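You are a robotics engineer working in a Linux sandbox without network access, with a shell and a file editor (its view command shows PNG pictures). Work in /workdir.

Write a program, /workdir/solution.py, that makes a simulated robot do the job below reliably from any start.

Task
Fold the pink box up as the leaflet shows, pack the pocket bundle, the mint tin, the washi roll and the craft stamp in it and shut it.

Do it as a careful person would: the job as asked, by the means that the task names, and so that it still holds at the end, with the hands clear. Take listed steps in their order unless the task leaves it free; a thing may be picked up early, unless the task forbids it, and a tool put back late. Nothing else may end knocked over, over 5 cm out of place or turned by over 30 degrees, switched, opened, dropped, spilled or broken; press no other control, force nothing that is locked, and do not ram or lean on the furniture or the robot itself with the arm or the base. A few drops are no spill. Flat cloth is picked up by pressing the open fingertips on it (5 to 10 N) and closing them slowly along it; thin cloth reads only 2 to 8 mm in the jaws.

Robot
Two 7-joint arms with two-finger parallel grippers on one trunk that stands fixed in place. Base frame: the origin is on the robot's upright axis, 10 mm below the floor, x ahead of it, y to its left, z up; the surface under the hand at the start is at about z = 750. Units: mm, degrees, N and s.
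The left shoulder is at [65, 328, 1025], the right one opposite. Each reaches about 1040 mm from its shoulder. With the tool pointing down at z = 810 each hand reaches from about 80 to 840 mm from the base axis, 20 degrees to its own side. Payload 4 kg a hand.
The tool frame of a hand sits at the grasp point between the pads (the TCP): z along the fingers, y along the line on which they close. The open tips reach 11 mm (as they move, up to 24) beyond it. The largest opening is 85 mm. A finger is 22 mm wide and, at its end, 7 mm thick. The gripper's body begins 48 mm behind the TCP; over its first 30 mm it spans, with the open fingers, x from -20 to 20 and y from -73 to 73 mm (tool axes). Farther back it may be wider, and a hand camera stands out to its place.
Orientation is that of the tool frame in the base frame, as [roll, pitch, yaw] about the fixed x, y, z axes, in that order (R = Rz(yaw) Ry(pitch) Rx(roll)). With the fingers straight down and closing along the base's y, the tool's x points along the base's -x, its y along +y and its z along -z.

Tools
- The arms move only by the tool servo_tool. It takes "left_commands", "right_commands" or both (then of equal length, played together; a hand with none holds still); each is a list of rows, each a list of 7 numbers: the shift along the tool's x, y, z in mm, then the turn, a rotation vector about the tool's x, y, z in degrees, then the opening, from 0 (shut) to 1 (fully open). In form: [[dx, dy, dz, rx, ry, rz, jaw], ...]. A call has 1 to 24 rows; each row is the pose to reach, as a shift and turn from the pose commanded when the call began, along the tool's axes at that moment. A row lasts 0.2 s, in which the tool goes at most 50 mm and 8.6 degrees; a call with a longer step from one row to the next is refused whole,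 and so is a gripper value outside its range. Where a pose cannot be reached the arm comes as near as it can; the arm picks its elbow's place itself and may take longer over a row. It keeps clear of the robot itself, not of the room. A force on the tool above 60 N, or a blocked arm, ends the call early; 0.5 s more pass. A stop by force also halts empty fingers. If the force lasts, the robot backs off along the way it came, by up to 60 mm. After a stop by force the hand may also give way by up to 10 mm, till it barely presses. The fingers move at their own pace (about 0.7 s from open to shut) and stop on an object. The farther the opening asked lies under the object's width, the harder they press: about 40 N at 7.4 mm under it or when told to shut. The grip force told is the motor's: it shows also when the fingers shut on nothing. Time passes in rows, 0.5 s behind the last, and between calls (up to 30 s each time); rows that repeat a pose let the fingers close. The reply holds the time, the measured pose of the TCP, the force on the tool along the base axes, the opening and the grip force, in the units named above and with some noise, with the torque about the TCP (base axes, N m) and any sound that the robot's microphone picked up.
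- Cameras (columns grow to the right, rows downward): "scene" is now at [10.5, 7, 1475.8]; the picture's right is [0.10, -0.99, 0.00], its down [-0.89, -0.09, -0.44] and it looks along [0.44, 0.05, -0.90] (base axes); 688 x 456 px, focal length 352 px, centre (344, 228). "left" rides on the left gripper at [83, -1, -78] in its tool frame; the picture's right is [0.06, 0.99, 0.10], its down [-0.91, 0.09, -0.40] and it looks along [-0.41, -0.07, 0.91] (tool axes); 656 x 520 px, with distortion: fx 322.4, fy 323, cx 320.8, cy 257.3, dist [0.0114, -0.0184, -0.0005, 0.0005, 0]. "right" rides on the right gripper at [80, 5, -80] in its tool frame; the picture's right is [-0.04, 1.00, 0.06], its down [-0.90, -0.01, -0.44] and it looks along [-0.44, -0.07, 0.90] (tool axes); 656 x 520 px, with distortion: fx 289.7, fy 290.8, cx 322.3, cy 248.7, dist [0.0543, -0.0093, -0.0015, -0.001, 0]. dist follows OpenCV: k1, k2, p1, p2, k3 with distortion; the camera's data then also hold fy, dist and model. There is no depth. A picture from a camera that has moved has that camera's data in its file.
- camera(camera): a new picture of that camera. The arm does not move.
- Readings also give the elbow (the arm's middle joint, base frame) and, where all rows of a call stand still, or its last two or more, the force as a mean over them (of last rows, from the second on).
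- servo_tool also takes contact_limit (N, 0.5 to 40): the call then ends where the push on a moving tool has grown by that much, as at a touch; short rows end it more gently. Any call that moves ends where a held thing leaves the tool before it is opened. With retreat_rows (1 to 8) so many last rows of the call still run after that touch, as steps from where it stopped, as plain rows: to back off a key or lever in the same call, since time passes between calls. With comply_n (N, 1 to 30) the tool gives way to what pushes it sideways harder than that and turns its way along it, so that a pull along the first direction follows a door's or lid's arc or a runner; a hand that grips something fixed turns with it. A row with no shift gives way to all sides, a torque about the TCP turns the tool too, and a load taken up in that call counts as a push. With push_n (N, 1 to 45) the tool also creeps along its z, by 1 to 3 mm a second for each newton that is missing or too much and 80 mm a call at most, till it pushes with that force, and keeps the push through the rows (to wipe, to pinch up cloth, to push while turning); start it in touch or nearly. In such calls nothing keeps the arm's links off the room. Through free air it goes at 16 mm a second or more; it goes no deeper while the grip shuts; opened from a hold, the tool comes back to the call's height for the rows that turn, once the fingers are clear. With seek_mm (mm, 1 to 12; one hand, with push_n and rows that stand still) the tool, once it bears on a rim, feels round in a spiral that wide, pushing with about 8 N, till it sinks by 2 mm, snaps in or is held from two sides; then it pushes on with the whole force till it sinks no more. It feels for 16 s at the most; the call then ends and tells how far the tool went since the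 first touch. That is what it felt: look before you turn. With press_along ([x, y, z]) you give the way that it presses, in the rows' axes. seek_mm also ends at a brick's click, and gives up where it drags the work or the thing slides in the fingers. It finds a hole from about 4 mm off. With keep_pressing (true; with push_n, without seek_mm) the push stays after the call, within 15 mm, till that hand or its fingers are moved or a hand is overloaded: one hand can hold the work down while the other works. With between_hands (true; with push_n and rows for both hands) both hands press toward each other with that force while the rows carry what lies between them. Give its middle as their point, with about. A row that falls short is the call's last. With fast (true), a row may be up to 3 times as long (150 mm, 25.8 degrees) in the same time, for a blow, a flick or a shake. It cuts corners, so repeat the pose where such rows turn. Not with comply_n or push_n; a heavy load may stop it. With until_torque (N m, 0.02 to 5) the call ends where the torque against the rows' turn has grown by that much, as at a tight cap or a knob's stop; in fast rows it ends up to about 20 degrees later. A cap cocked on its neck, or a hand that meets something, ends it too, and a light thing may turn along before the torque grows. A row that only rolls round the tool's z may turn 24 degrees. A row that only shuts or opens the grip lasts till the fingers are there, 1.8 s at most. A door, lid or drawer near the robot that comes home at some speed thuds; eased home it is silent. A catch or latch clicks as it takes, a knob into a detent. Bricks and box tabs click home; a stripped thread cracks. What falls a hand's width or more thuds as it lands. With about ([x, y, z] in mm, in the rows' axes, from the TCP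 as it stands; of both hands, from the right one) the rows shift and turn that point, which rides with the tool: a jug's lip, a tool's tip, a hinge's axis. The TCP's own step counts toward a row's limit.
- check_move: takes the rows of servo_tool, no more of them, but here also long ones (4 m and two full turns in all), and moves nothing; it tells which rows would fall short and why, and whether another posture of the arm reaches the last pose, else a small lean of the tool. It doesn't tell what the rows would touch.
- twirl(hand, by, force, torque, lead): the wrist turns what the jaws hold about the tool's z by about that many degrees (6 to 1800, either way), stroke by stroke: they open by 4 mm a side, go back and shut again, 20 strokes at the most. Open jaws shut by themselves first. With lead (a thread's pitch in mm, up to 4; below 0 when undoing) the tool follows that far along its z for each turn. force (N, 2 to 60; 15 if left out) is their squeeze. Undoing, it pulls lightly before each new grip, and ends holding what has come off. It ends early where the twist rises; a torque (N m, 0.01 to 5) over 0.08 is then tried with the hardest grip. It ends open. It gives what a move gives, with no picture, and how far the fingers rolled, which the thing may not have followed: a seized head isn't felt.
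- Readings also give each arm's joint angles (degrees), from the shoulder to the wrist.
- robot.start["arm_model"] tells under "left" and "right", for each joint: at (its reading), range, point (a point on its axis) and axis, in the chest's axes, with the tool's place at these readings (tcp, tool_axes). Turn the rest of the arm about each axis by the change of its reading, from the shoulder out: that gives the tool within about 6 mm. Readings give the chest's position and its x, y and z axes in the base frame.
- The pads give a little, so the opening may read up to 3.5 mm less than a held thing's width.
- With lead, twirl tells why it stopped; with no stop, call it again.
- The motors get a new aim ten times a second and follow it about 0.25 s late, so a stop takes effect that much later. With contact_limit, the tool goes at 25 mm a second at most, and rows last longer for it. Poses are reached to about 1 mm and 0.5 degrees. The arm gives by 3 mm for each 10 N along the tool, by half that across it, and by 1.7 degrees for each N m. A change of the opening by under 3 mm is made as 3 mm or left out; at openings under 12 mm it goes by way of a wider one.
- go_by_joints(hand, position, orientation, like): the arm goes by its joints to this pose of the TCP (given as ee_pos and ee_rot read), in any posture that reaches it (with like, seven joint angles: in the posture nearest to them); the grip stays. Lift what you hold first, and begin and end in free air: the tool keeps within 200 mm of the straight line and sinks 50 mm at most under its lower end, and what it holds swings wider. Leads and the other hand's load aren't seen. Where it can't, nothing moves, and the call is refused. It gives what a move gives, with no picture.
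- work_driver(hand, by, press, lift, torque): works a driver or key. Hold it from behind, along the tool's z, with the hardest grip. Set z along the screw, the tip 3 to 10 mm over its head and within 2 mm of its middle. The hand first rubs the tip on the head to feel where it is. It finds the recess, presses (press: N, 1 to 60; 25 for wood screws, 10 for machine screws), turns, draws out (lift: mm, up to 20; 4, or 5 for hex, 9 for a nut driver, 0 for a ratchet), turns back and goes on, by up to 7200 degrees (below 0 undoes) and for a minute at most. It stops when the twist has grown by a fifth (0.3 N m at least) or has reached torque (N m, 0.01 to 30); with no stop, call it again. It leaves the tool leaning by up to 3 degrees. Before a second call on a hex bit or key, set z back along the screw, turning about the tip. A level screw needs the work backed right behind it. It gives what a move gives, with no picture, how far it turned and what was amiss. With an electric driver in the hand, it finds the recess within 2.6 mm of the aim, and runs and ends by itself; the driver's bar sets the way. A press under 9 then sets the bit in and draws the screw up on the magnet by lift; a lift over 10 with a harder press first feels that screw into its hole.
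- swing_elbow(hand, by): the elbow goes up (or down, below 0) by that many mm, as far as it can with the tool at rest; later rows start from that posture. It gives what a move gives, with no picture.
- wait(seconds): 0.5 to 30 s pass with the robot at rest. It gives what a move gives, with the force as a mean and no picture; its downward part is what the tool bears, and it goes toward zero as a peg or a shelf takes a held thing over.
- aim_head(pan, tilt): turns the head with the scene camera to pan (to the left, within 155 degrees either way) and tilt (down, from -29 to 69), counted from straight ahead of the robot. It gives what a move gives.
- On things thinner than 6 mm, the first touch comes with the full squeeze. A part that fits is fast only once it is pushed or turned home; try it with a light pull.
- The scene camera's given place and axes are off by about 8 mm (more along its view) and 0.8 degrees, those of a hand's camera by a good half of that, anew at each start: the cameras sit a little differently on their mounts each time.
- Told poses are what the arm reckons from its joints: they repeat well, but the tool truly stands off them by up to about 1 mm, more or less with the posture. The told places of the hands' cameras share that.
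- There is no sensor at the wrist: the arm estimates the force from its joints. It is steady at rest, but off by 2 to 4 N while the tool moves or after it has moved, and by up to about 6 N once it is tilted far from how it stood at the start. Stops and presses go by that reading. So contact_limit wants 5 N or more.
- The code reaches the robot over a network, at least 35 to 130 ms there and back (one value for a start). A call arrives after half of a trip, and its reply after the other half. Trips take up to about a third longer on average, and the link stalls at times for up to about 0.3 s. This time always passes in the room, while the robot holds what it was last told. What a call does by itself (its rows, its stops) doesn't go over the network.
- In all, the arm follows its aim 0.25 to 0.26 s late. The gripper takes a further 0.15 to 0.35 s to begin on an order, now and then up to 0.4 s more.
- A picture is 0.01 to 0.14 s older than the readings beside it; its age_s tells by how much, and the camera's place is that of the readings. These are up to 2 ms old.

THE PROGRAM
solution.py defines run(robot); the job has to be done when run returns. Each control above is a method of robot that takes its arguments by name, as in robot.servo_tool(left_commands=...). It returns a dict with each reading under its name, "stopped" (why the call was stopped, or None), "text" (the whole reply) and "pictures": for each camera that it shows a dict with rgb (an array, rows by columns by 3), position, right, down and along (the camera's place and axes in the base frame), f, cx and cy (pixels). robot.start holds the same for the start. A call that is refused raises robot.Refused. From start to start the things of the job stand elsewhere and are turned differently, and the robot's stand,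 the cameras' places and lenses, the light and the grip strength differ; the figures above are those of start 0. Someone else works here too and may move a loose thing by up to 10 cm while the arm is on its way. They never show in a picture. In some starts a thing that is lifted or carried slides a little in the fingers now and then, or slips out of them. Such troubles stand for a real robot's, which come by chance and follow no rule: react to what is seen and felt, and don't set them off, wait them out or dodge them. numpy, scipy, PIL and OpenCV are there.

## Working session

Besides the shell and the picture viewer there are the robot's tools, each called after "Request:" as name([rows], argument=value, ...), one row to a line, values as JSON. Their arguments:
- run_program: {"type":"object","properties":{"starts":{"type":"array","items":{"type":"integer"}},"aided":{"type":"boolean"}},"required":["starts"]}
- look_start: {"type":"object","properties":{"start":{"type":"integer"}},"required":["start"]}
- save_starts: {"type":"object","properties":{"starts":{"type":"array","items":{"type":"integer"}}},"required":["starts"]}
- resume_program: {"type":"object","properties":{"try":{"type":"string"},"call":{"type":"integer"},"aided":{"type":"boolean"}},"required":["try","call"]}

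Start 0 reads:
clock: 0.0
left_ee_pos: [413.9, 351.8, 1081.8]
left_ee_rot: [180.0, -0.1, 180.0]
left_force: [0.0, 0.0, 0.0]
left_ft_torque: [0.0, 0.0, 0.0]
left_finger_gap: 85.2
left_finger_force: 0.0
left_joint angles: [117.5, -42.6, 71.2, 94.9, 40.3, 98.9, 135.2]
left_elbow: [198.1, 574.0, 1339.1]
right_ee_pos: [452.8, -82.4, 1062.9]
right_ee_rot: [180.0, 0.0, -180.0]
right_force: [0.0, 0.0, 0.0]
right_ft_torque: [0.0, 0.0, 0.0]
right_finger_gap: 85.2
right_finger_force: 0.0
right_joint angles: [19.5, 22.6, -19.4, 76.3, 7.4, 82.2, 141.5]
right_elbow: [212.9, -282.1, 1414.0]
chest position: [0.0, -0.2, 1024.7]
chest axes: [[1.0, 0.0002, 0.0], [-0.0002, 1.0, 0.0], [0.0, 0.0, 1.0]]
head pan, tilt: [6.0, 63.7]
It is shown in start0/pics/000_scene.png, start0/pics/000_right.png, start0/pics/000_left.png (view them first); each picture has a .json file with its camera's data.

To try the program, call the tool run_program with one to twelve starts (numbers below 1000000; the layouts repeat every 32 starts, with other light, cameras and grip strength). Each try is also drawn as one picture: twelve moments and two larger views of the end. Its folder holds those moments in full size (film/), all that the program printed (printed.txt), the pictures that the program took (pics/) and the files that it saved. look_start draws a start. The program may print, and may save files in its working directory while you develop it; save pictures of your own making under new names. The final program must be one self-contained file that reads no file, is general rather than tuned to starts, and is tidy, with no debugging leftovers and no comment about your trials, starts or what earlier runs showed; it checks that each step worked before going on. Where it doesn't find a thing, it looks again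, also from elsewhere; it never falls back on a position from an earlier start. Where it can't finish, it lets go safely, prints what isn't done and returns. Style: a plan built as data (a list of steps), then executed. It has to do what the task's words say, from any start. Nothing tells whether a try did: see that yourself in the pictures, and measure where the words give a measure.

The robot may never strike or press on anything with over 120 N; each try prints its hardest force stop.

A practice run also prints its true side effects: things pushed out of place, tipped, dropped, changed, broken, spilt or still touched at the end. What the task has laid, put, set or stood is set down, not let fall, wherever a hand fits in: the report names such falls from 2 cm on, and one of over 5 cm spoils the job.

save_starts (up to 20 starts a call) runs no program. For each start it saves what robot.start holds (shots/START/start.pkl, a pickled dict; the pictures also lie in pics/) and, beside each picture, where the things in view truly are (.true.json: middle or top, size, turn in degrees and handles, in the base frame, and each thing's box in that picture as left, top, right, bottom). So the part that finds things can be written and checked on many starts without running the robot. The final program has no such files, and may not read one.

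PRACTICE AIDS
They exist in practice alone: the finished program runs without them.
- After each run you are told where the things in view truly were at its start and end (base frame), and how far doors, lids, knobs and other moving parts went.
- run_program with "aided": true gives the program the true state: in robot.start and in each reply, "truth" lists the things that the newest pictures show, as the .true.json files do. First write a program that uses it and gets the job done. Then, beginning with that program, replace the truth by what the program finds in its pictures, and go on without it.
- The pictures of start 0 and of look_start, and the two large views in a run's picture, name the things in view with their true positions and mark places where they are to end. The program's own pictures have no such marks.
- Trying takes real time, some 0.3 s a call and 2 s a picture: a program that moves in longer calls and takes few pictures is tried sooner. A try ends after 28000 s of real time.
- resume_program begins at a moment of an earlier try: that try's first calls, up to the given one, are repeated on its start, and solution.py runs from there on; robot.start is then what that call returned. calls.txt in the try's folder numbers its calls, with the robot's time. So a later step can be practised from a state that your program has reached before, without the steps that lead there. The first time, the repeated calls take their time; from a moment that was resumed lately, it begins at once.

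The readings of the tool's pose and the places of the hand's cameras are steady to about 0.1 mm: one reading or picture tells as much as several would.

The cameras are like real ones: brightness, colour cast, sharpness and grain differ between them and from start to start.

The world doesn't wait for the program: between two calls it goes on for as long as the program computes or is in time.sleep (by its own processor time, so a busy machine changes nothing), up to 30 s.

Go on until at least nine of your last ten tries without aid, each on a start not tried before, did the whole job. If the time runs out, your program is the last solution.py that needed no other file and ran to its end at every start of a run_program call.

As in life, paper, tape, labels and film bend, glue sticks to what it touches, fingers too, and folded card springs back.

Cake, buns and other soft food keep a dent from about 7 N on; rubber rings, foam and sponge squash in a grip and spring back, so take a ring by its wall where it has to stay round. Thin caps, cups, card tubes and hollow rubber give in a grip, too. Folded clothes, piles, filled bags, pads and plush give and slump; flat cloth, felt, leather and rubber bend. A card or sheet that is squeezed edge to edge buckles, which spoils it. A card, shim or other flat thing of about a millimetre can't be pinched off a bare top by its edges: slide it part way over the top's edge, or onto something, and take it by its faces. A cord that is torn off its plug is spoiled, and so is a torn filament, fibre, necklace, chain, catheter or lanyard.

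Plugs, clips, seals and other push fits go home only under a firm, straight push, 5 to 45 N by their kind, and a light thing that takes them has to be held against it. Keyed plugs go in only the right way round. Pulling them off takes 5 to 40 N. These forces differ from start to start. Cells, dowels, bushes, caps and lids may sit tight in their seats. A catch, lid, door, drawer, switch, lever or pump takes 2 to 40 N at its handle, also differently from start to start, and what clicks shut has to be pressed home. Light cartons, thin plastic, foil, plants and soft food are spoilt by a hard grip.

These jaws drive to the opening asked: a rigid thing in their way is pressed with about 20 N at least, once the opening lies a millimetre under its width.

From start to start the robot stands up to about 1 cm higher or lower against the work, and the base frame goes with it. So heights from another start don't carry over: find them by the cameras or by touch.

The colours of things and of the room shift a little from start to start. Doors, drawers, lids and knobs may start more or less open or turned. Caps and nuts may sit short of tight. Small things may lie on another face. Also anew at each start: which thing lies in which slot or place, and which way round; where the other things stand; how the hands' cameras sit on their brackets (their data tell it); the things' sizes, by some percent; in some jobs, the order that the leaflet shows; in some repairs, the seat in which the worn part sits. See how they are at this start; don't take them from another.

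```bash
cd /workdir; ls -laR . | head -50; cat start0/pics/*.json; nproc; free -g; python3 -V
```

```text
.:
total 16
drwxr-xr-x  4 agent agent 4096 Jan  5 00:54 .
drwxr-xr-x 22 root  root  4096 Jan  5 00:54 ..
drwxr-xr-x  2 agent agent 4096 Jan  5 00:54 pics
drwxr-xr-x  3 agent agent 4096 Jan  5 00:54 start0

./pics:
total 8
drwxr-xr-x 2 agent agent 4096 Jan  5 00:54 .
drwxr-xr-x 4 agent agent 4096 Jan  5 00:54 ..

./start0:
total 12
drwxr-xr-x 3 agent agent 4096 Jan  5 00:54 .
drwxr-xr-x 4 agent agent 4096 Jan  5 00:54 ..
drwxr-xr-x 2 agent agent 4096 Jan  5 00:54 pics

./start0/pics:
total 1252
drwxr-xr-x 2 agent agent   4096 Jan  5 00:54 .
drwxr-xr-x 3 agent agent   4096 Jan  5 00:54 ..
-rw-r--r-- 1 agent agent    273 Jan  1  1970 000_left.json
-rw-r--r-- 1 agent agent 368320 Jan  1  1970 000_left.png
-rw-r--r-- 1 agent agent    277 Jan  1  1970 000_right.json
-rw-r--r-- 1 agent agent 431555 Jan  1  1970 000_right.png
-rw-r--r-- 1 agent agent    190 Jan  1  1970 000_scene.json
-rw-r--r-- 1 agent agent 456181 Jan  1  1970 000_scene.png
{"position": [330.4, 351.0, 1159.2], "right": [-0.062, 0.9933, -0.0973], "down": [0.912, 0.096, 0.3988], "along": [0.4055, -0.064, -0.9119], "f": 322.4, "cx": 320.8, "cy": 257.3, "fy": 323.0, "dist": [0.0114, -0.0184, -0.0005, 0.0005, 0], "model": "radial", "age_s": 0.049}{"position": [373.8, -78.1, 1141.8], "right": [0.0408, 0.9977, -0.0553], "down": [0.8992, -0.0126, 0.4372], "along": [0.4355, -0.0676, -0.8976], "f": 289.7, "cx": 322.3, "cy": 248.7, "fy": 290.8, "dist": [0.0543, -0.0093, -0.0015, -0.001, 0], "model": "radial", "age_s": 0.045}{"position": [10.5, 7.0, 1475.8], "right": [0.1048, -0.9945, 0.0], "down": [-0.8919, -0.094, -0.4424], "along": [0.44, 0.0464, -0.8968], "f": 352.0, "cx": 344.0, "cy": 228.0, "age_s": 0.048}2
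               total        used        free      shared  buff/cache   available
Mem:               3           0           3           0           0           3
Swap:              0           0           0
Python 3.13.15
```

View /workdir/start0/pics/000_scene.png

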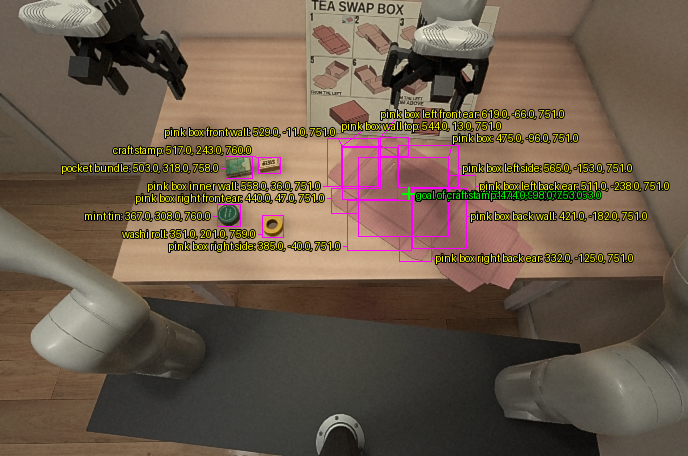

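View /workdir/start0/pics/000_right.png

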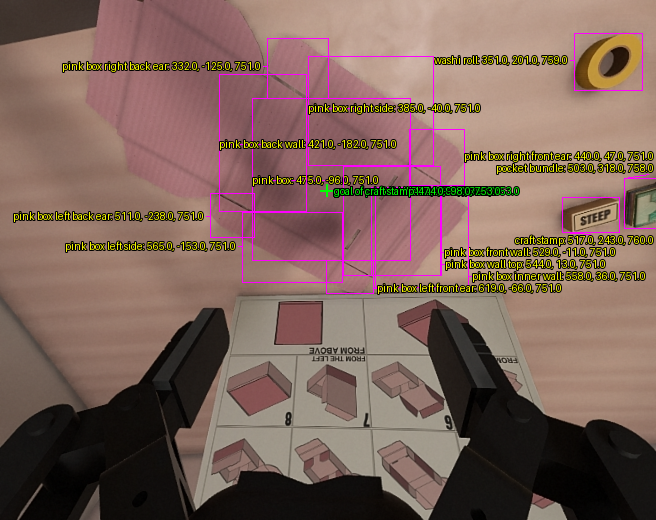

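View /workdir/start0/pics/000_left.png

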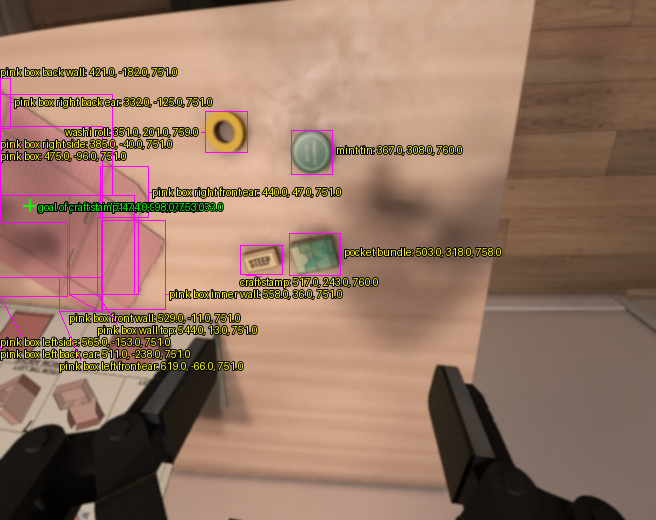

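Request:
save_starts(starts=[0,1,2,3,4,5,6,7,8,9,10,11,12,13,14,15])

```text
shots/0: start.pkl, pics/000_scene.true.json, pics/000_right.true.json, pics/000_left.true.json
shots/1: start.pkl, pics/000_scene.true.json, pics/000_right.true.json, pics/000_left.true.json
shots/2: start.pkl, pics/000_scene.true.json, pics/000_right.true.json, pics/000_left.true.json
shots/3: start.pkl, pics/000_scene.true.json, pics/000_right.true.json, pics/000_left.true.json
shots/4: start.pkl, pics/000_scene.true.json, pics/000_right.true.json, pics/000_left.true.json
shots/5: start.pkl, pics/000_scene.true.json, pics/000_right.true.json, pics/000_left.true.json
shots/6: start.pkl, pics/000_scene.true.json, pics/000_right.true.json, pics/000_left.true.json
shots/7: start.pkl, pics/000_scene.true.json, pics/000_right.true.json, pics/000_left.true.json
shots/8: start.pkl, pics/000_scene.true.json, pics/000_right.true.json, pics/000_left.true.json
shots/9: start.pkl, pics/000_scene.true.json, pics/000_right.true.json, pics/000_left.true.json
shots/10: start.pkl, pics/000_scene.true.json, pics/000_right.true.json, pics/000_left.true.json
shots/11: start.pkl, pics/000_scene.true.json, pics/000_right.true.json, pics/000_left.true.json
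shots/12: start.pkl, pics/000_scene.true.json, pics/000_right.true.json, pics/000_left.true.json
shots/13: start.pkl, pics/000_scene.true.json, pics/000_right.true.json, pics/000_left.true.json
shots/14: start.pkl, pics/000_scene.true.json, pics/000_right.true.json, pics/000_left.true.json
shots/15: start.pkl, pics/000_scene.true.json, pics/000_right.true.json, pics/000_left.true.json
```

```bash
cd /workdir; ls -R shots/0; cat shots/0/pics/000_scene.true.json; echo; python3 -c "
import pickle
d=pickle.load(open('shots/0/start.pkl','rb'))
for k,v in d.items():
    if k=='pictures':
        for c,p in v.items(): print(c,{a:(b if a!='rgb' else b.shape) for a,b in p.items()})
    else: print(k,v)
"; pip list 2>/dev/null
```

```text
shots/0:
pics
start.pkl

shots/0/pics:
000_left.json
000_left.png
000_left.true.json
000_right.json
000_right.png
000_right.true.json
000_scene.json
000_scene.png
000_scene.true.json
{"time_s": 0.0, "things": [{"name": "pink box", "centre": [475.0, -96.0, 751.0], "size": [163.0, 153.0, 3.0], "yaw": 148.0, "tilt": 0, "foot_top_z": [750.0, 753.0], "box": [358, 157, 448, 236]}, {"name": "pocket bundle", "centre": [503.0, 318.0, 758.0], "size": [61.0, 47.0, 17.0], "yaw": -71.0, "tilt": 0, "foot_top_z": [750.0, 767.0], "box": [225, 156, 252, 178]}, {"name": "pink box inside", "top": [474.0, -98.0, 753.0], "size": [136.0, 116.0], "yaw": 148.0}, {"name": "mint tin", "centre": [367.0, 308.0, 760.0], "size": [49.0, 49.0, 20.0], "yaw": 6.0, "tilt": 0, "foot_top_z": [750.0, 770.0], "box": [217, 204, 240, 226]}, {"name": "washi roll", "centre": [351.0, 201.0, 759.0], "size": [46.0, 46.0, 19.0], "yaw": -7.0, "tilt": 0, "foot_top_z": [750.0, 769.0], "box": [262, 215, 283, 237]}, {"name": "craft stamp", "centre": [517.0, 243.0, 760.0], "size": [50.0, 28.0, 20.0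], "yaw": 109.0, "tilt": 0, "foot_top_z": [750.0, 770.0], "box": [258, 157, 280, 173]}, {"name": "pink box right side", "centre": [385.0, -40.0, 751.0], "moves": "turns", "axis": [0.53, 0.85, 0.0], "pivot": [406.0, -53.0, 751.0], "now": -0.0, "shut_open": [90.0, 0.0], "box": [347, 200, 411, 250]}, {"name": "pink box back wall", "centre": [421.0, -182.0, 751.0], "moves": "turns", "axis": [-0.85, 0.53, 0.0], "pivot": [434.0, -161.0, 751.0], "now": -0.0, "shut_open": [90.0, 0.0], "box": [412, 188, 466, 248]}, {"name": "pink box front wall", "centre": [529.0, -11.0, 751.0], "moves": "turns", "axis": [0.85, -0.53, 0.0], "pivot": [516.0, -31.0, 751.0], "now": -0.0, "shut_open": [90.0, 0.0], "box": [342, 147, 397, 199]}, {"name": "pink box right back ear", "centre": [332.0, -125.0, 751.0], "handles": [[324.0, -145.0, 751.0]], "moves": "turns", "axis": [-0.85, 0.53, 0.0], "pivot": [346.0, -102.0, 751.0], "now": 0.0, "shut_open": [90.0, 0.0], "box": [399, 236, 431, 261]}, {"name": "pink box right front ear", "centre": [440.0, 47.0, 751.0], "handles": [[455.0, 64.0, 751.0]], "moves": "turns", "axis": [0.85, -0.53, 0.0], "pivot": [423.0, 22.0, 751.0], "now": -0.0, "shut_open": [90.0, 0.0], "box": [331, 188, 358, 213]}, {"name": "pink box wall top", "centre": [544.0, 13.0, 751.0], "moves": "turns", "axis": [0.85, -0.53, 0.0], "pivot": [542.0, 10.0, 751.0], "now": -0.0, "shut_open": [90.0, 0.0], "box": [341, 146, 380, 188]}, {"name": "pink box left side", "centre": [565.0, -153.0, 751.0], "moves": "turns", "axis": [-0.53, -0.85, 0.0], "pivot": [544.0, -140.0, 751.0], "now": -0.0, "shut_open": [90.0, 0.0], "box": [398, 145, 458, 187]}, {"name": "pink box inner wall", "centre": [558.0, 36.0, 751.0], "handles": [[567.0, 50.0, 751.0]], "moves": "turns", "axis": [0.85, -0.53, 0.0], "pivot":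 [545.0, 16.0, 751.0], "now": 0.0, "shut_open": [90.0, 0.0], "box": [327, 138, 378, 186]}, {"name": "pink box left back ear", "centre": [511.0, -238.0, 751.0], "handles": [[492.0, -251.0, 751.0]], "moves": "turns", "axis": [-0.85, 0.53, 0.0], "pivot": [526.0, -215.0, 751.0], "now": 0.0, "shut_open": [90.0, 0.0], "box": [448, 175, 475, 199]}, {"name": "pink box left front ear", "centre": [619.0, -66.0, 751.0], "handles": [[623.0, -41.0, 751.0]], "moves": "turns", "axis": [0.85, -0.53, 0.0], "pivot": [604.0, -91.0, 751.0], "now": -0.0, "shut_open": [90.0, 0.0], "box": [380, 137, 408, 156]}]}
stopped None
text clock: 0.0
left_ee_pos: [413.9, 351.8, 1081.8]
left_ee_rot: [180.0, -0.1, 180.0]
left_force: [0.0, 0.0, 0.0]
left_ft_torque: [0.0, 0.0, 0.0]
left_finger_gap: 85.2
left_finger_force: 0.0
left_joint angles: [117.5, -42.6, 71.2, 94.9, 40.3, 98.9, 135.2]
left_elbow: [198.1, 574.0, 1339.1]
right_ee_pos: [452.8, -82.4, 1062.9]
right_ee_rot: [180.0, 0.0, -180.0]
right_force: [0.0, 0.0, 0.0]
right_ft_torque: [0.0, 0.0, 0.0]
right_finger_gap: 85.2
right_finger_force: 0.0
right_joint angles: [19.5, 22.6, -19.4, 76.3, 7.4, 82.2, 141.5]
right_elbow: [212.9, -282.1, 1414.0]
chest position: [0.0, -0.2, 1024.7]
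chest axes: [[1.0, 0.0002, 0.0], [-0.0002, 1.0, 0.0], [0.0, 0.0, 1.0]]
head pan, tilt: [6.0, 63.7]
clock 0.0
left_ee_pos [413.9, 351.8, 1081.8]
left_ee_rot [180.0, -0.1, 180.0]
left_force [0.0, 0.0, 0.0]
left_ft_torque [0.0, 0.0, 0.0]
left_finger_gap 85.2
left_finger_force 0.0
left_joint angles [117.5, -42.6, 71.2, 94.9, 40.3, 98.9, 135.2]
left_elbow [198.1, 574.0, 1339.1]
right_ee_pos [452.8, -82.4, 1062.9]
right_ee_rot [180.0, 0.0, -180.0]
right_force [0.0, 0.0, 0.0]
right_ft_torque [0.0, 0.0, 0.0]
right_finger_gap 85.2
right_finger_force 0.0
right_joint angles [19.5, 22.6, -19.4, 76.3, 7.4, 82.2, 141.5]
right_elbow [212.9, -282.1, 1414.0]
chest position [0.0, -0.2, 1024.7]
chest axes [[1.0, 0.0002, 0.0], [-0.0002, 1.0, 0.0], [0.0, 0.0, 1.0]]
head pan, tilt [6.0, 63.7]
scene {'position': array([  10.5,    7. , 1475.8]), 'right': array([ 0.1048, -0.9945,  0.    ]), 'down': array([-0.8919, -0.094 , -0.4424]), 'along': array([ 0.44  ,  0.0464, -0.8968]), 'f': 352.0, 'cx': 344.0, 'cy': 228.0, 'age_s': 0.048, 'rgb': (456, 688, 3)}
right {'position': array([ 373.8,  -78.1, 1141.8]), 'right': array([ 0.0408,  0.9977, -0.0553]), 'down': array([ 0.8992, -0.0126,  0.4372]), 'along': array([ 0.4355, -0.0676, -0.8976]), 'f': 289.7, 'cx': 322.3, 'cy': 248.7, 'fy': 290.8, 'dist': array([ 0.0543, -0.0093, -0.0015, -0.001 ,  0.    ]), 'model': 'radial', 'age_s': 0.045, 'rgb': (520, 656, 3)}
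left {'position': array([ 330.4,  351. , 1159.2]), 'right': array([-0.062 ,  0.9933, -0.0973]), 'down': array([0.912 , 0.096 , 0.3988]), 'along': array([ 0.4055, -0.064 , -0.9119]), 'f': 322.4, 'cx': 320.8, 'cy': 257.3, 'fy': 323.0, 'dist': array([ 0.0114, -0.0184, -0.0005,  0.0005,  0.    ]), 'model': 'radial', 'age_s': 0.049, 'rgb': (520, 656, 3)}
arm_model {'left': {'at': [117.49, -42.57, 71.22, 94.93, 40.34, 98.88, 135.16], 'range': [[-175.0, 175.0], [-126.0, 126.0], [-175.0, 175.0], [2.0, 145.0], [-175.0, 175.0], [-117.0, 117.0], [-175.0, 175.0]], 'point': [[60.0, 330.0, -128.4], [64.8, 327.5, 0.0], [136.1, 450.8, 154.9], [198.0, 574.1, 314.0], [340.2, 425.9, 350.1], [414.3, 352.0, 366.4], [414.0, 351.8, 198.9]], 'axis': [[0.0, 0.0, -1.0], [0.8871, -0.4617, 0.0], [0.3123, 0.6001, 0.7364], [0.6075, 0.4698, -0.6405], [0.7008, -0.6966, 0.1538], [0.7051, 0.7092, -0.001], [-0.0011, -0.0004, -1.0]], 'slides': [False, False, False, False, False, False, False], 'tcp': [413.8, 351.7, 56.9], 'tool_axes': [[-1.0, -0.0001, 0.0011], [-0.0001, 1.0, -0.0004], [-0.0011, -0.0004, -1.0]]}, 'right': {'at': [19.55, 22.65, -19.39, 76.31, 7.41, 82.24, 141.45], 'range': [[-175.0, 175.0], [-126.0, 126.0], [-175.0, 175.0], [2.0, 145.0], [-175.0, 175.0], [-117.0, 117.0], [-175.0, 175.0]], 'point': [[60.0, -330.0, -128.4], [61.8, -335.1, 0.0], [140.3, -314.0, 194.2], [212.8, -281.8, 389.1], [370.5, -148.1, 361.9], [452.5, -82.6, 347.7], [452.4, -82.4, 180.2]], 'axis': [[0.0, 0.0, 1.0], [-0.3346, 0.9424, 0.0], [-0.3629, -0.1289, -0.9229], [-0.6043, 0.7864, 0.1278], [-0.775, -0.6174, 0.1345], [-0.6231, 0.7821, 0.0], [-0.0005, -0.0004, 1.0]], 'slides': [False, False, False, False, False, False, False], 'tcp': [452.5, -82.3, 38.2], 'tool_axes': [[-1.0, 0.0001, -0.0005], [0.0001, 1.0, 0.0004], [0.0005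, 0.0004, -1.0]]}}
```

Request:
save_starts(starts=[16,17,18,19,20,21,22,23,24,25,26,27,28,29,30,31])

```text
shots/16: start.pkl, pics/000_scene.true.json, pics/000_right.true.json, pics/000_left.true.json
shots/17: start.pkl, pics/000_scene.true.json, pics/000_right.true.json, pics/000_left.true.json
shots/18: start.pkl, pics/000_scene.true.json, pics/000_right.true.json, pics/000_left.true.json
shots/19: start.pkl, pics/000_scene.true.json, pics/000_right.true.json, pics/000_left.true.json
shots/20: start.pkl, pics/000_scene.true.json, pics/000_right.true.json, pics/000_left.true.json
shots/21: start.pkl, pics/000_scene.true.json, pics/000_right.true.json, pics/000_left.true.json
shots/22: start.pkl, pics/000_scene.true.json, pics/000_right.true.json, pics/000_left.true.json
shots/23: start.pkl, pics/000_scene.true.json, pics/000_right.true.json, pics/000_left.true.json
shots/24: start.pkl, pics/000_scene.true.json, pics/000_right.true.json, pics/000_left.true.json
shots/25: start.pkl, pics/000_scene.true.json, pics/000_right.true.json, pics/000_left.true.json
shots/26: start.pkl, pics/000_scene.true.json, pics/000_right.true.json, pics/000_left.true.json
shots/27: start.pkl, pics/000_scene.true.json, pics/000_right.true.json, pics/000_left.true.json
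shots/28: start.pkl, pics/000_scene.true.json, pics/000_right.true.json, pics/000_left.true.json
shots/29: start.pkl, pics/000_scene.true.json, pics/000_right.true.json, pics/000_left.true.json
shots/30: start.pkl, pics/000_scene.true.json, pics/000_right.true.json, pics/000_left.true.json
shots/31: start.pkl, pics/000_scene.true.json, pics/000_right.true.json, pics/000_left.true.json
```

```bash
cd /workdir; mkdir -p v; python3 -c "
import pickle,numpy as np,cv2
from PIL import Image
for g in range(2):
    ims=[]
    for s in range(g*16,g*16+16):
        d=pickle.load(open(f'shots/{s}/start.pkl','rb'))
        im=d['pictures']['scene']['rgb']
        print(s,im.shape,d['pictures']['scene']['f'],d['pictures']['scene']['position'],d['head pan, tilt'],d['left_ee_pos'],d['right_ee_pos'],d['pictures']['left']['rgb'].shape,d['pictures']['left']['f'],d['pictures']['right']['f'])
        im=cv2.resize(im[0:330,70:640].copy(),(475,275))
        cv2.putText(im,str(s),(5,20),0,0.7,(255,255,0),2)
        ims.append(im)
    Image.fromarray(np.vstack([np.hstack(ims[i*4:i*4+4]) for i in range(4)])).save(f'v/m{g}.png')
"; python3 -c "import scipy,cv2,numpy;print(scipy.__version__,cv2.__version__,numpy.__version__)"; python3 -c "import mujoco"; python3 -c "import matplotlib"
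```

```text
0 (456, 688, 3) 352.0 [  10.5    7.  1475.8] [6.0, 63.7] [413.9, 351.8, 1081.8] [452.8, -82.4, 1062.9] (520, 656, 3) 322.4 289.7
1 (456, 688, 3) 350.1 [  20.2  -12.4 1485.7] [-9.2, 55.8] [487.3, 240.9, 1007.7] [491.8, -230.5, 985.0] (520, 656, 3) 323.3 306.4
2 (456, 688, 3) 277.7 [  15.1  -15.6 1481.1] [-12.3, 59.3] [515.3, 173.2, 999.8] [436.4, -144.4, 1054.6] (520, 656, 3) 321.8 265.2
3 (456, 688, 3) 304.2 [  14.     8.6 1479.1] [6.9, 61.0] [494.0, 226.6, 1000.2] [478.0, -259.0, 1008.1] (520, 656, 3) 254.5 246.3
4 (456, 688, 3) 289.3 [  14.7  -10.  1479.8] [-8.1, 60.4] [531.5, 116.1, 979.9] [472.5, -269.2, 1086.4] (520, 656, 3) 282.0 287.1
5 (456, 688, 3) 335.2 [  22.8   -9.7 1488.3] [-7.0, 53.9] [501.9, 208.9, 1002.1] [432.9, -154.2, 1069.7] (520, 656, 3) 263.7 291.6
6 (456, 688, 3) 260.8 [  15.2  -21.1 1482.7] [-16.5, 58.2] [520.2, 158.6, 1025.4] [489.5, -236.9, 1014.4] (520, 656, 3) 329.6 299.6
7 (456, 688, 3) 350.2 [  34.7  -22.2 1510.1] [-13.8, 39.6] [476.3, 262.1, 1017.0] [569.2, -263.6, 970.6] (520, 656, 3) 303.9 324.6
8 (456, 688, 3) 331.8 [   9.9   28.2 1480. ] [23.1, 60.2] [449.7, 306.2, 1063.7] [534.6, -97.2, 996.6] (520, 656, 3) 295.3 318.6
9 (456, 688, 3) 335.3 [  19.3    3.1 1483.7] [2.4, 57.3] [517.7, 167.2, 996.2] [499.5, -214.3, 1062.4] (520, 656, 3) 290.4 325.8
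10 (456, 688, 3) 299.2 [  13.9  -21.1 1481.4] [-16.8, 59.1] [374.7, 37.1, 1017.7] [447.4, -308.3, 1079.4] (520, 656, 3) 265.7 309.1
11 (456, 688, 3) 262.9 [  15.4   -7.3 1480.2] [-5.9, 60.1] [488.0, 238.9, 1065.7] [485.4, -244.3, 1053.5] (520, 656, 3) 321.6 288.0
12 (456, 688, 3) 259.3 [  19.    -8.2 1483.8] [-6.2, 57.3] [509.5, 190.0, 1029.5] [427.6, -169.1, 1090.0] (520, 656, 3) 317.1 307.8
13 (456, 688, 3) 273.4 [   9.8   -6.3 1475.2] [-5.5, 64.2] [528.5, 336.3, 981.8] [441.0, -128.2, 1054.5] (520, 656, 3) 258.2 269.1
14 (456, 688, 3) 271.5 [  14.9   10.7 1480.1] [8.6, 60.1] [496.8, 379.2, 972.4] [445.8, -112.1, 1034.7] (520, 656, 3) 326.4 303.2
15 (456, 688, 3) 306.5 [   2.1   14.  1470.2] [13.6, 68.8] [566.2, 379.7, 1020.4] [445.3, -114.9, 1068.8] (520, 656, 3) 251.8 336.6
16 (456, 688, 3) 287.5 [  15.4   20.4 1482.6] [16.0, 58.2] [489.2, 572.0, 978.6] [376.1, -8.2, 1071.9] (520, 656, 3) 304.7 309.9
17 (456, 688, 3) 331.1 [  17.5  -23.1 1485.6] [-17.4, 55.9] [486.1, 244.6, 1034.6] [518.8, -161.3, 1003.5] (520, 656, 3) 283.3 283.7
18 (456, 688, 3) 332.3 [  20.5   -4.3 1485.2] [-3.2, 56.2] [497.0, 308.3, 1001.3] [498.2, -335.5, 983.7] (520, 656, 3) 306.9 303.5
19 (456, 688, 3) 327.5 [ 2.0900e+01 -1.4000e+00  1.4855e+03] [-1.0, 56.0] [431.0, 160.0, 1071.4] [512.7, -179.5, 986.5] (520, 656, 3) 280.9 262.8
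20 (456, 688, 3) 260.0 [  16.4    2.4 1480.9] [1.9, 59.6] [483.9, 247.1, 1004.6] [517.0, -168.3, 1019.2] (520, 656, 3) 247.1 272.7
21 (456, 688, 3) 312.0 [  17.3   -3.2 1481.8] [-2.5, 58.8] [448.5, 307.7, 1073.1] [531.2, -114.2, 1025.7] (520, 656, 3) 295.2 281.3
22 (456, 688, 3) 307.5 [  25.4  -16.1 1492.8] [-11.2, 50.7] [441.3, 130.2, 1054.8] [500.1, -214.1, 995.0] (520, 656, 3) 246.2 292.0
23 (456, 688, 3) 350.0 [  15.2  -12.4 1480.7] [-9.9, 59.7] [449.7, 95.8, 1074.2] [510.0, -365.4, 1038.3] (520, 656, 3) 279.7 325.7
24 (456, 688, 3) 286.2 [  13.2  -18.4 1479.9] [-14.9, 60.3] [515.2, 173.6, 1039.9] [486.5, -241.5, 987.6] (520, 656, 3) 249.6 287.0
25 (456, 688, 3) 296.6 [1.6800e+01 4.0000e-01 1.4813e+03] [0.3, 59.3] [496.7, 220.7, 998.6] [515.8, -171.6, 992.9] (520, 656, 3) 294.0 269.0
26 (456, 688, 3) 290.1 [  13.1   30.1 1483.8] [23.5, 57.3] [437.4, 324.1, 1064.1] [456.4, -57.0, 1021.5] (520, 656, 3) 301.6 320.7
27 (456, 688, 3) 301.2 [  18.6    4.1 1483.1] [3.2, 57.8] [492.8, 229.4, 1061.6] [490.3, -233.9, 978.6] (520, 656, 3) 297.6 310.6
28 (456, 688, 3) 256.7 [  12.5  -14.6 1478.5] [-12.0, 61.4] [523.9, 143.4, 1005.2] [500.0, -213.9, 1024.1] (520, 656, 3) 283.8 281.7
29 (456, 688, 3) 298.4 [  16.   -11.4 1481.3] [-8.9, 59.2] [433.0, 152.3, 1085.5] [472.4, -269.2, 1082.8] (520, 656, 3) 299.5 286.6
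30 (456, 688, 3) 350.5 [  16.9  -16.5 1483.2] [-12.8, 57.8] [425.3, 174.6, 1061.0] [493.9, -225.9, 992.6] (520, 656, 3) 324.2 258.9
31 (456, 688, 3) 356.9 [  12.7  -13.5 1478.5] [-11.1, 61.4] [535.2, 93.9, 1005.2] [512.1, -357.3, 986.8] (520, 656, 3) 293.6 300.7
1.16.1 4.12.0 2.3.5Traceback (most recent call last):
  File "<string>", line 1, in <module>
    import matplotlib
ModuleNotFoundError: No module named 'matplotlib'
```

View /workdir/v/m0.png

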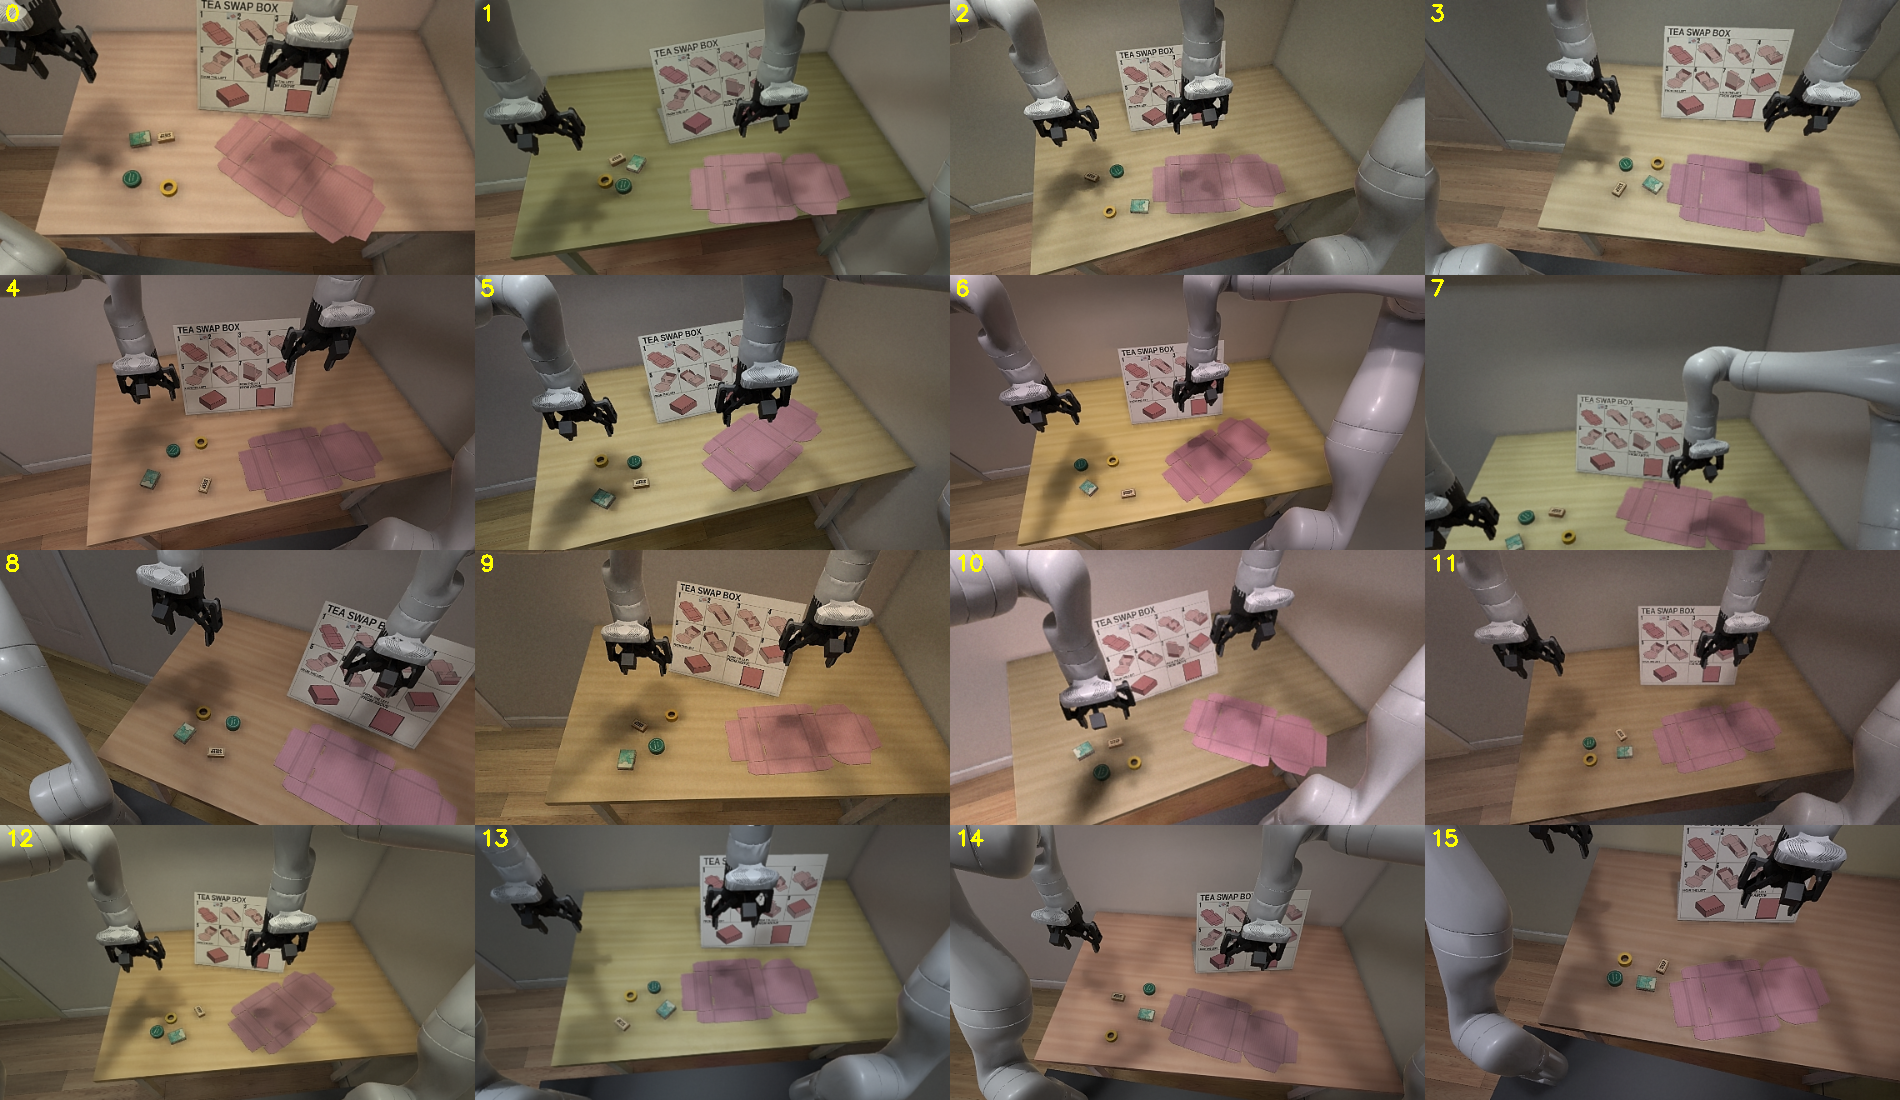

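```bash
cd /workdir; python3 -c "import mujoco;print(mujoco.__version__)"; python3 -c "
import json,numpy as np
names=set()
for s in range(32):
    T={}
    for c in ['scene','left','right']:
        for t in json.load(open(f'shots/{s}/pics/000_{c}.true.json'))['things']: T[t['name']]=t
    names|=set(T)
    b=T['pink box']
    print(s,b['centre'],b['size'],b['yaw'],T['pink box inside']['size'],' | '.join(f\"{T[n]['centre'][:2]} {T[n]['size']} {T[n]['tilt']}\" for n in ['pocket bundle','mint tin','washi roll','craft stamp']).replace('.0',''))
print(names)
"
```

```text
3.10.0
0 [475.0, -96.0, 751.0] [163.0, 153.0, 3.0] 148.0 [136.0, 116.0] [503, 318] [61, 47, 17] 0 | [367, 308] [49, 49, 20] 0 | [351, 201] [46, 46, 19] 0 | [517, 243] [50, 28, 20] 0
1 [500.0, -233.0, 733.0] [163.0, 153.0, 3.0] 175.0 [136.0, 116.0] [634, 112] [58, 45, 17] 0 | [549, 152] [50, 50, 21] 0 | [578, 209] [45, 45, 18] 0 | [660, 173] [50, 28, 20] 0
2 [463.0, -190.0, 740.0] [163.0, 153.0, 3.0] 171.0 [136.0, 116.0] [404, 48] [63, 49, 17] 0 | [572, 114] [53, 53, 21] 0 | [404, 153] [41, 41, 18] 0 | [566, 209] [50, 28, 20] 0
3 [444.0, -170.0, 737.0] [163.0, 153.0, 3.0] 177.0 [136.0, 116.0] [429, 64] [58, 44, 18] 0 | [495, 166] [48, 48, 19] 0 | [515, 58] [45, 45, 18] 0 | [398, 171] [50, 28, 20] 0
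4 [409.0, -300.0, 744.0] [163.0, 153.0, 3.0] -175.0 [136.0, 116.0] [401, 188] [59, 45, 18] 0 | [502, 111] [47, 47, 18] 0 | [522, 12] [44, 44, 18] 0 | [355, 14] [50, 28, 20] 0
5 [615.0, -256.0, 733.0] [163.0, 153.0, 3.0] -145.0 [136.0, 116.0] [473, 251] [60, 46, 18] 0 | [600, 157] [47, 47, 19] 0 | [621, 269] [44, 44, 19] 0 | [513, 135] [50, 28, 20] 0
6 [439.0, -292.0, 738.0] [163.0, 153.0, 3.0] -158.0 [136.0, 116.0] [461, 177] [55, 43, 18] 0 | [571, 196] [50, 50, 20] 0 | [552, 74] [46, 46, 18] 0 | [395, 41] [50, 28, 20] 0
7 [679.0, -244.0, 735.0] [163.0, 153.0, 3.0] 152.0 [136.0, 116.0] [659, 268] [57, 44, 19] 0 | [761, 241] [52, 52, 20] 0 | [645, 106] [42, 42, 19] 0 | [759, 142] [50, 28, 20] 0
8 [447.0, -147.0, 734.0] [163.0, 153.0, 3.0] 173.0 [136.0, 116.0] [380, 325] [58, 45, 18] 0 | [473, 203] [47, 47, 22] 0 | [471, 306] [47, 47, 17] 0 | [357, 208] [50, 28, 20] 0
9 [515.0, -243.0, 733.0] [163.0, 153.0, 3.0] -172.0 [136.0, 116.0] [400, 243] [62, 48, 17] 0 | [450, 159] [50, 50, 21] 0 | [574, 125] [42, 42, 17] 0 | [526, 225] [50, 28, 20] 0
10 [427.0, -374.0, 739.0] [163.0, 153.0, 3.0] 145.0 [136.0, 116.0] [474, 161] [58, 45, 19] 0 | [378, 113] [52, 52, 20] 0 | [382, 7] [42, 42, 19] 0 | [474, 54] [50, 28, 20] 0
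11 [431.0, -239.0, 747.0] [163.0, 153.0, 3.0] -172.0 [136.0, 116.0] [390, 59] [58, 44, 18] 0 | [441, 190] [48, 48, 22] 0 | [372, 185] [47, 47, 19] 0 | [466, 72] [50, 28, 20] 0
12 [476.0, -247.0, 749.0] [163.0, 153.0, 3.0] -150.0 [136.0, 116.0] [414, 144] [60, 46, 17] 0 | [442, 219] [52, 52, 19] 0 | [498, 168] [45, 45, 17] 0 | [518, 54] [50, 28, 20] 0
13 [441.0, -158.0, 750.0] [163.0, 153.0, 3.0] -180.0 [136.0, 116.0] [368, 78] [57, 44, 20] 0 | [460, 119] [47, 47, 20] 0 | [431, 202] [42, 42, 17] 0 | [327, 225] [50, 28, 20] 0
14 [423.0, -67.0, 734.0] [163.0, 153.0, 3.0] 170.0 [136.0, 116.0] [413, 183] [58, 44, 17] 0 | [531, 196] [49, 49, 21] 0 | [308, 288] [41, 41, 17] 0 | [474, 309] [50, 28, 20] 0
15 [402.0, -129.0, 733.0] [163.0, 153.0, 3.0] -159.0 [136.0, 116.0] [386, 137] [61, 47, 17] 0 | [379, 240] [51, 51, 21] 0 | [456, 228] [46, 46, 19] 0 | [459, 99] [50, 28, 20] 0
16 [483.0, -19.0, 746.0] [163.0, 153.0, 3.0] 166.0 [136.0, 116.0] [404, 243] [62, 47, 20] 0 | [392, 358] [50, 50, 19] 0 | [533, 253] [42, 42, 18] 0 | [527, 352] [50, 28, 20] 0
17 [408.0, -230.0, 751.0] [163.0, 153.0, 3.0] 175.0 [136.0, 116.0] [402, 109] [61, 47, 19] 0 | [328, 252] [52, 52, 20] 0 | [431, 258] [42, 42, 19] 0 | [493, 162] [50, 28, 20] 0
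18 [416.0, -175.0, 748.0] [163.0, 153.0, 3.0] 136.0 [136.0, 116.0] [453, 220] [59, 45, 19] 0 | [403, 104] [51, 51, 21] 0 | [539, 145] [44, 44, 19] 0 | [533, 240] [50, 28, 20] 0
19 [527.0, -198.0, 740.0] [163.0, 153.0, 3.0] -172.0 [136.0, 116.0] [489, 51] [63, 48, 17] 0 | [459, 198] [47, 47, 19] 0 | [556, 186] [45, 45, 19] 0 | [557, 80] [50, 28, 20] 0
20 [447.0, -158.0, 732.0] [163.0, 153.0, 3.0] -170.0 [136.0, 116.0] [391, 189] [58, 44, 20] 0 | [520, 134] [48, 48, 19] 0 | [393, 102] [41, 41, 18] 0 | [511, 237] [50, 28, 20] 0
21 [416.0, -172.0, 747.0] [163.0, 153.0, 3.0] 177.0 [136.0, 116.0] [392, 211] [61, 47, 18] 0 | [368, 126] [52, 52, 22] 0 | [523, 84] [41, 41, 19] 0 | [487, 272] [50, 28, 20] 0
22 [467.0, -257.0, 738.0] [163.0, 153.0, 3.0] -160.0 [136.0, 116.0] [568, 218] [56, 43, 19] 0 | [567, 91] [52, 52, 20] 0 | [458, 91] [42, 42, 18] 0 | [505, 218] [50, 28, 20] 0
23 [499.0, -379.0, 743.0] [163.0, 153.0, 3.0] -162.0 [136.0, 116.0] [468, 99] [57, 44, 18] 0 | [560, 25] [48, 48, 19] 0 | [503, 164] [48, 48, 18] 0 | [393, 9] [50, 28, 20] 0
24 [439.0, -307.0, 751.0] [163.0, 153.0, 3.0] -175.0 [136.0, 116.0] [384, 89] [60, 46, 19] 0 | [469, 164] [51, 51, 22] 0 | [383, 189] [42, 42, 18] 0 | [498, 66] [50, 28, 20] 0
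25 [465.0, -213.0, 741.0] [163.0, 153.0, 3.0] 145.0 [136.0, 116.0] [503, 210] [63, 49, 19] 0 | [419, 222] [50, 50, 21] 0 | [522, 69] [42, 42, 18] 0 | [390, 101] [50, 28, 20] 0
26 [468.0, -2.0, 750.0] [163.0, 153.0, 3.0] -162.0 [136.0, 116.0] [533, 327] [62, 48, 19] 0 | [485, 252] [53, 53, 21] 0 | [436, 322] [45, 45, 18] 0 | [429, 230] [50, 28, 20] 0
27 [509.0, -174.0, 745.0] [163.0, 153.0, 3.0] -177.0 [136.0, 116.0] [471, 60] [60, 46, 18] 0 | [594, 47] [46, 46, 20] 0 | [515, 181] [42, 42, 18] 0 | [573, 133] [50, 28, 20] 0
28 [444.0, -238.0, 739.0] [163.0, 153.0, 3.0] 172.0 [136.0, 116.0] [332, 21] [58, 44, 19] 0 | [496, 53] [49, 49, 20] 0 | [330, 184] [42, 42, 17] 0 | [473, 130] [50, 28, 20] 0
29 [482.0, -221.0, 751.0] [163.0, 153.0, 3.0] -172.0 [136.0, 116.0] [516, 86] [60, 46, 18] 0 | [391, 212] [51, 51, 18] 0 | [413, 89] [47, 47, 19] 0 | [468, 205] [50, 28, 20] 0
30 [578.0, -211.0, 740.0] [163.0, 153.0, 3.0] -153.0 [136.0, 116.0] [505, 184] [63, 49, 18] 0 | [582, 112] [48, 48, 21] 0 | [627, 223] [41, 41, 17] 0 | [485, 97] [50, 28, 20] 0
31 [349.0, -284.0, 737.0] [163.0, 153.0, 3.0] 172.0 [136.0, 116.0] [387, 167] [57, 44, 19] 0 | [512, 138] [49, 49, 20] 0 | [343, 52] [41, 41, 17] 0 | [512, 33] [50, 28, 20] 0
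{'pink box lid', 'pink box front wall', 'pink box', 'pink box right front ear', 'pink box inner wall', 'pink box right side', 'pink box inside', 'pink box right lid wing', 'pink box left lid wing', 'pink box wall top', 'pink box left front ear', 'craft stamp', 'pink box back wall', 'washi roll', 'leaflet', 'pink box left side', 'pocket bundle', 'mint tin', 'pink box right back ear', 'pink box left back ear'}
```

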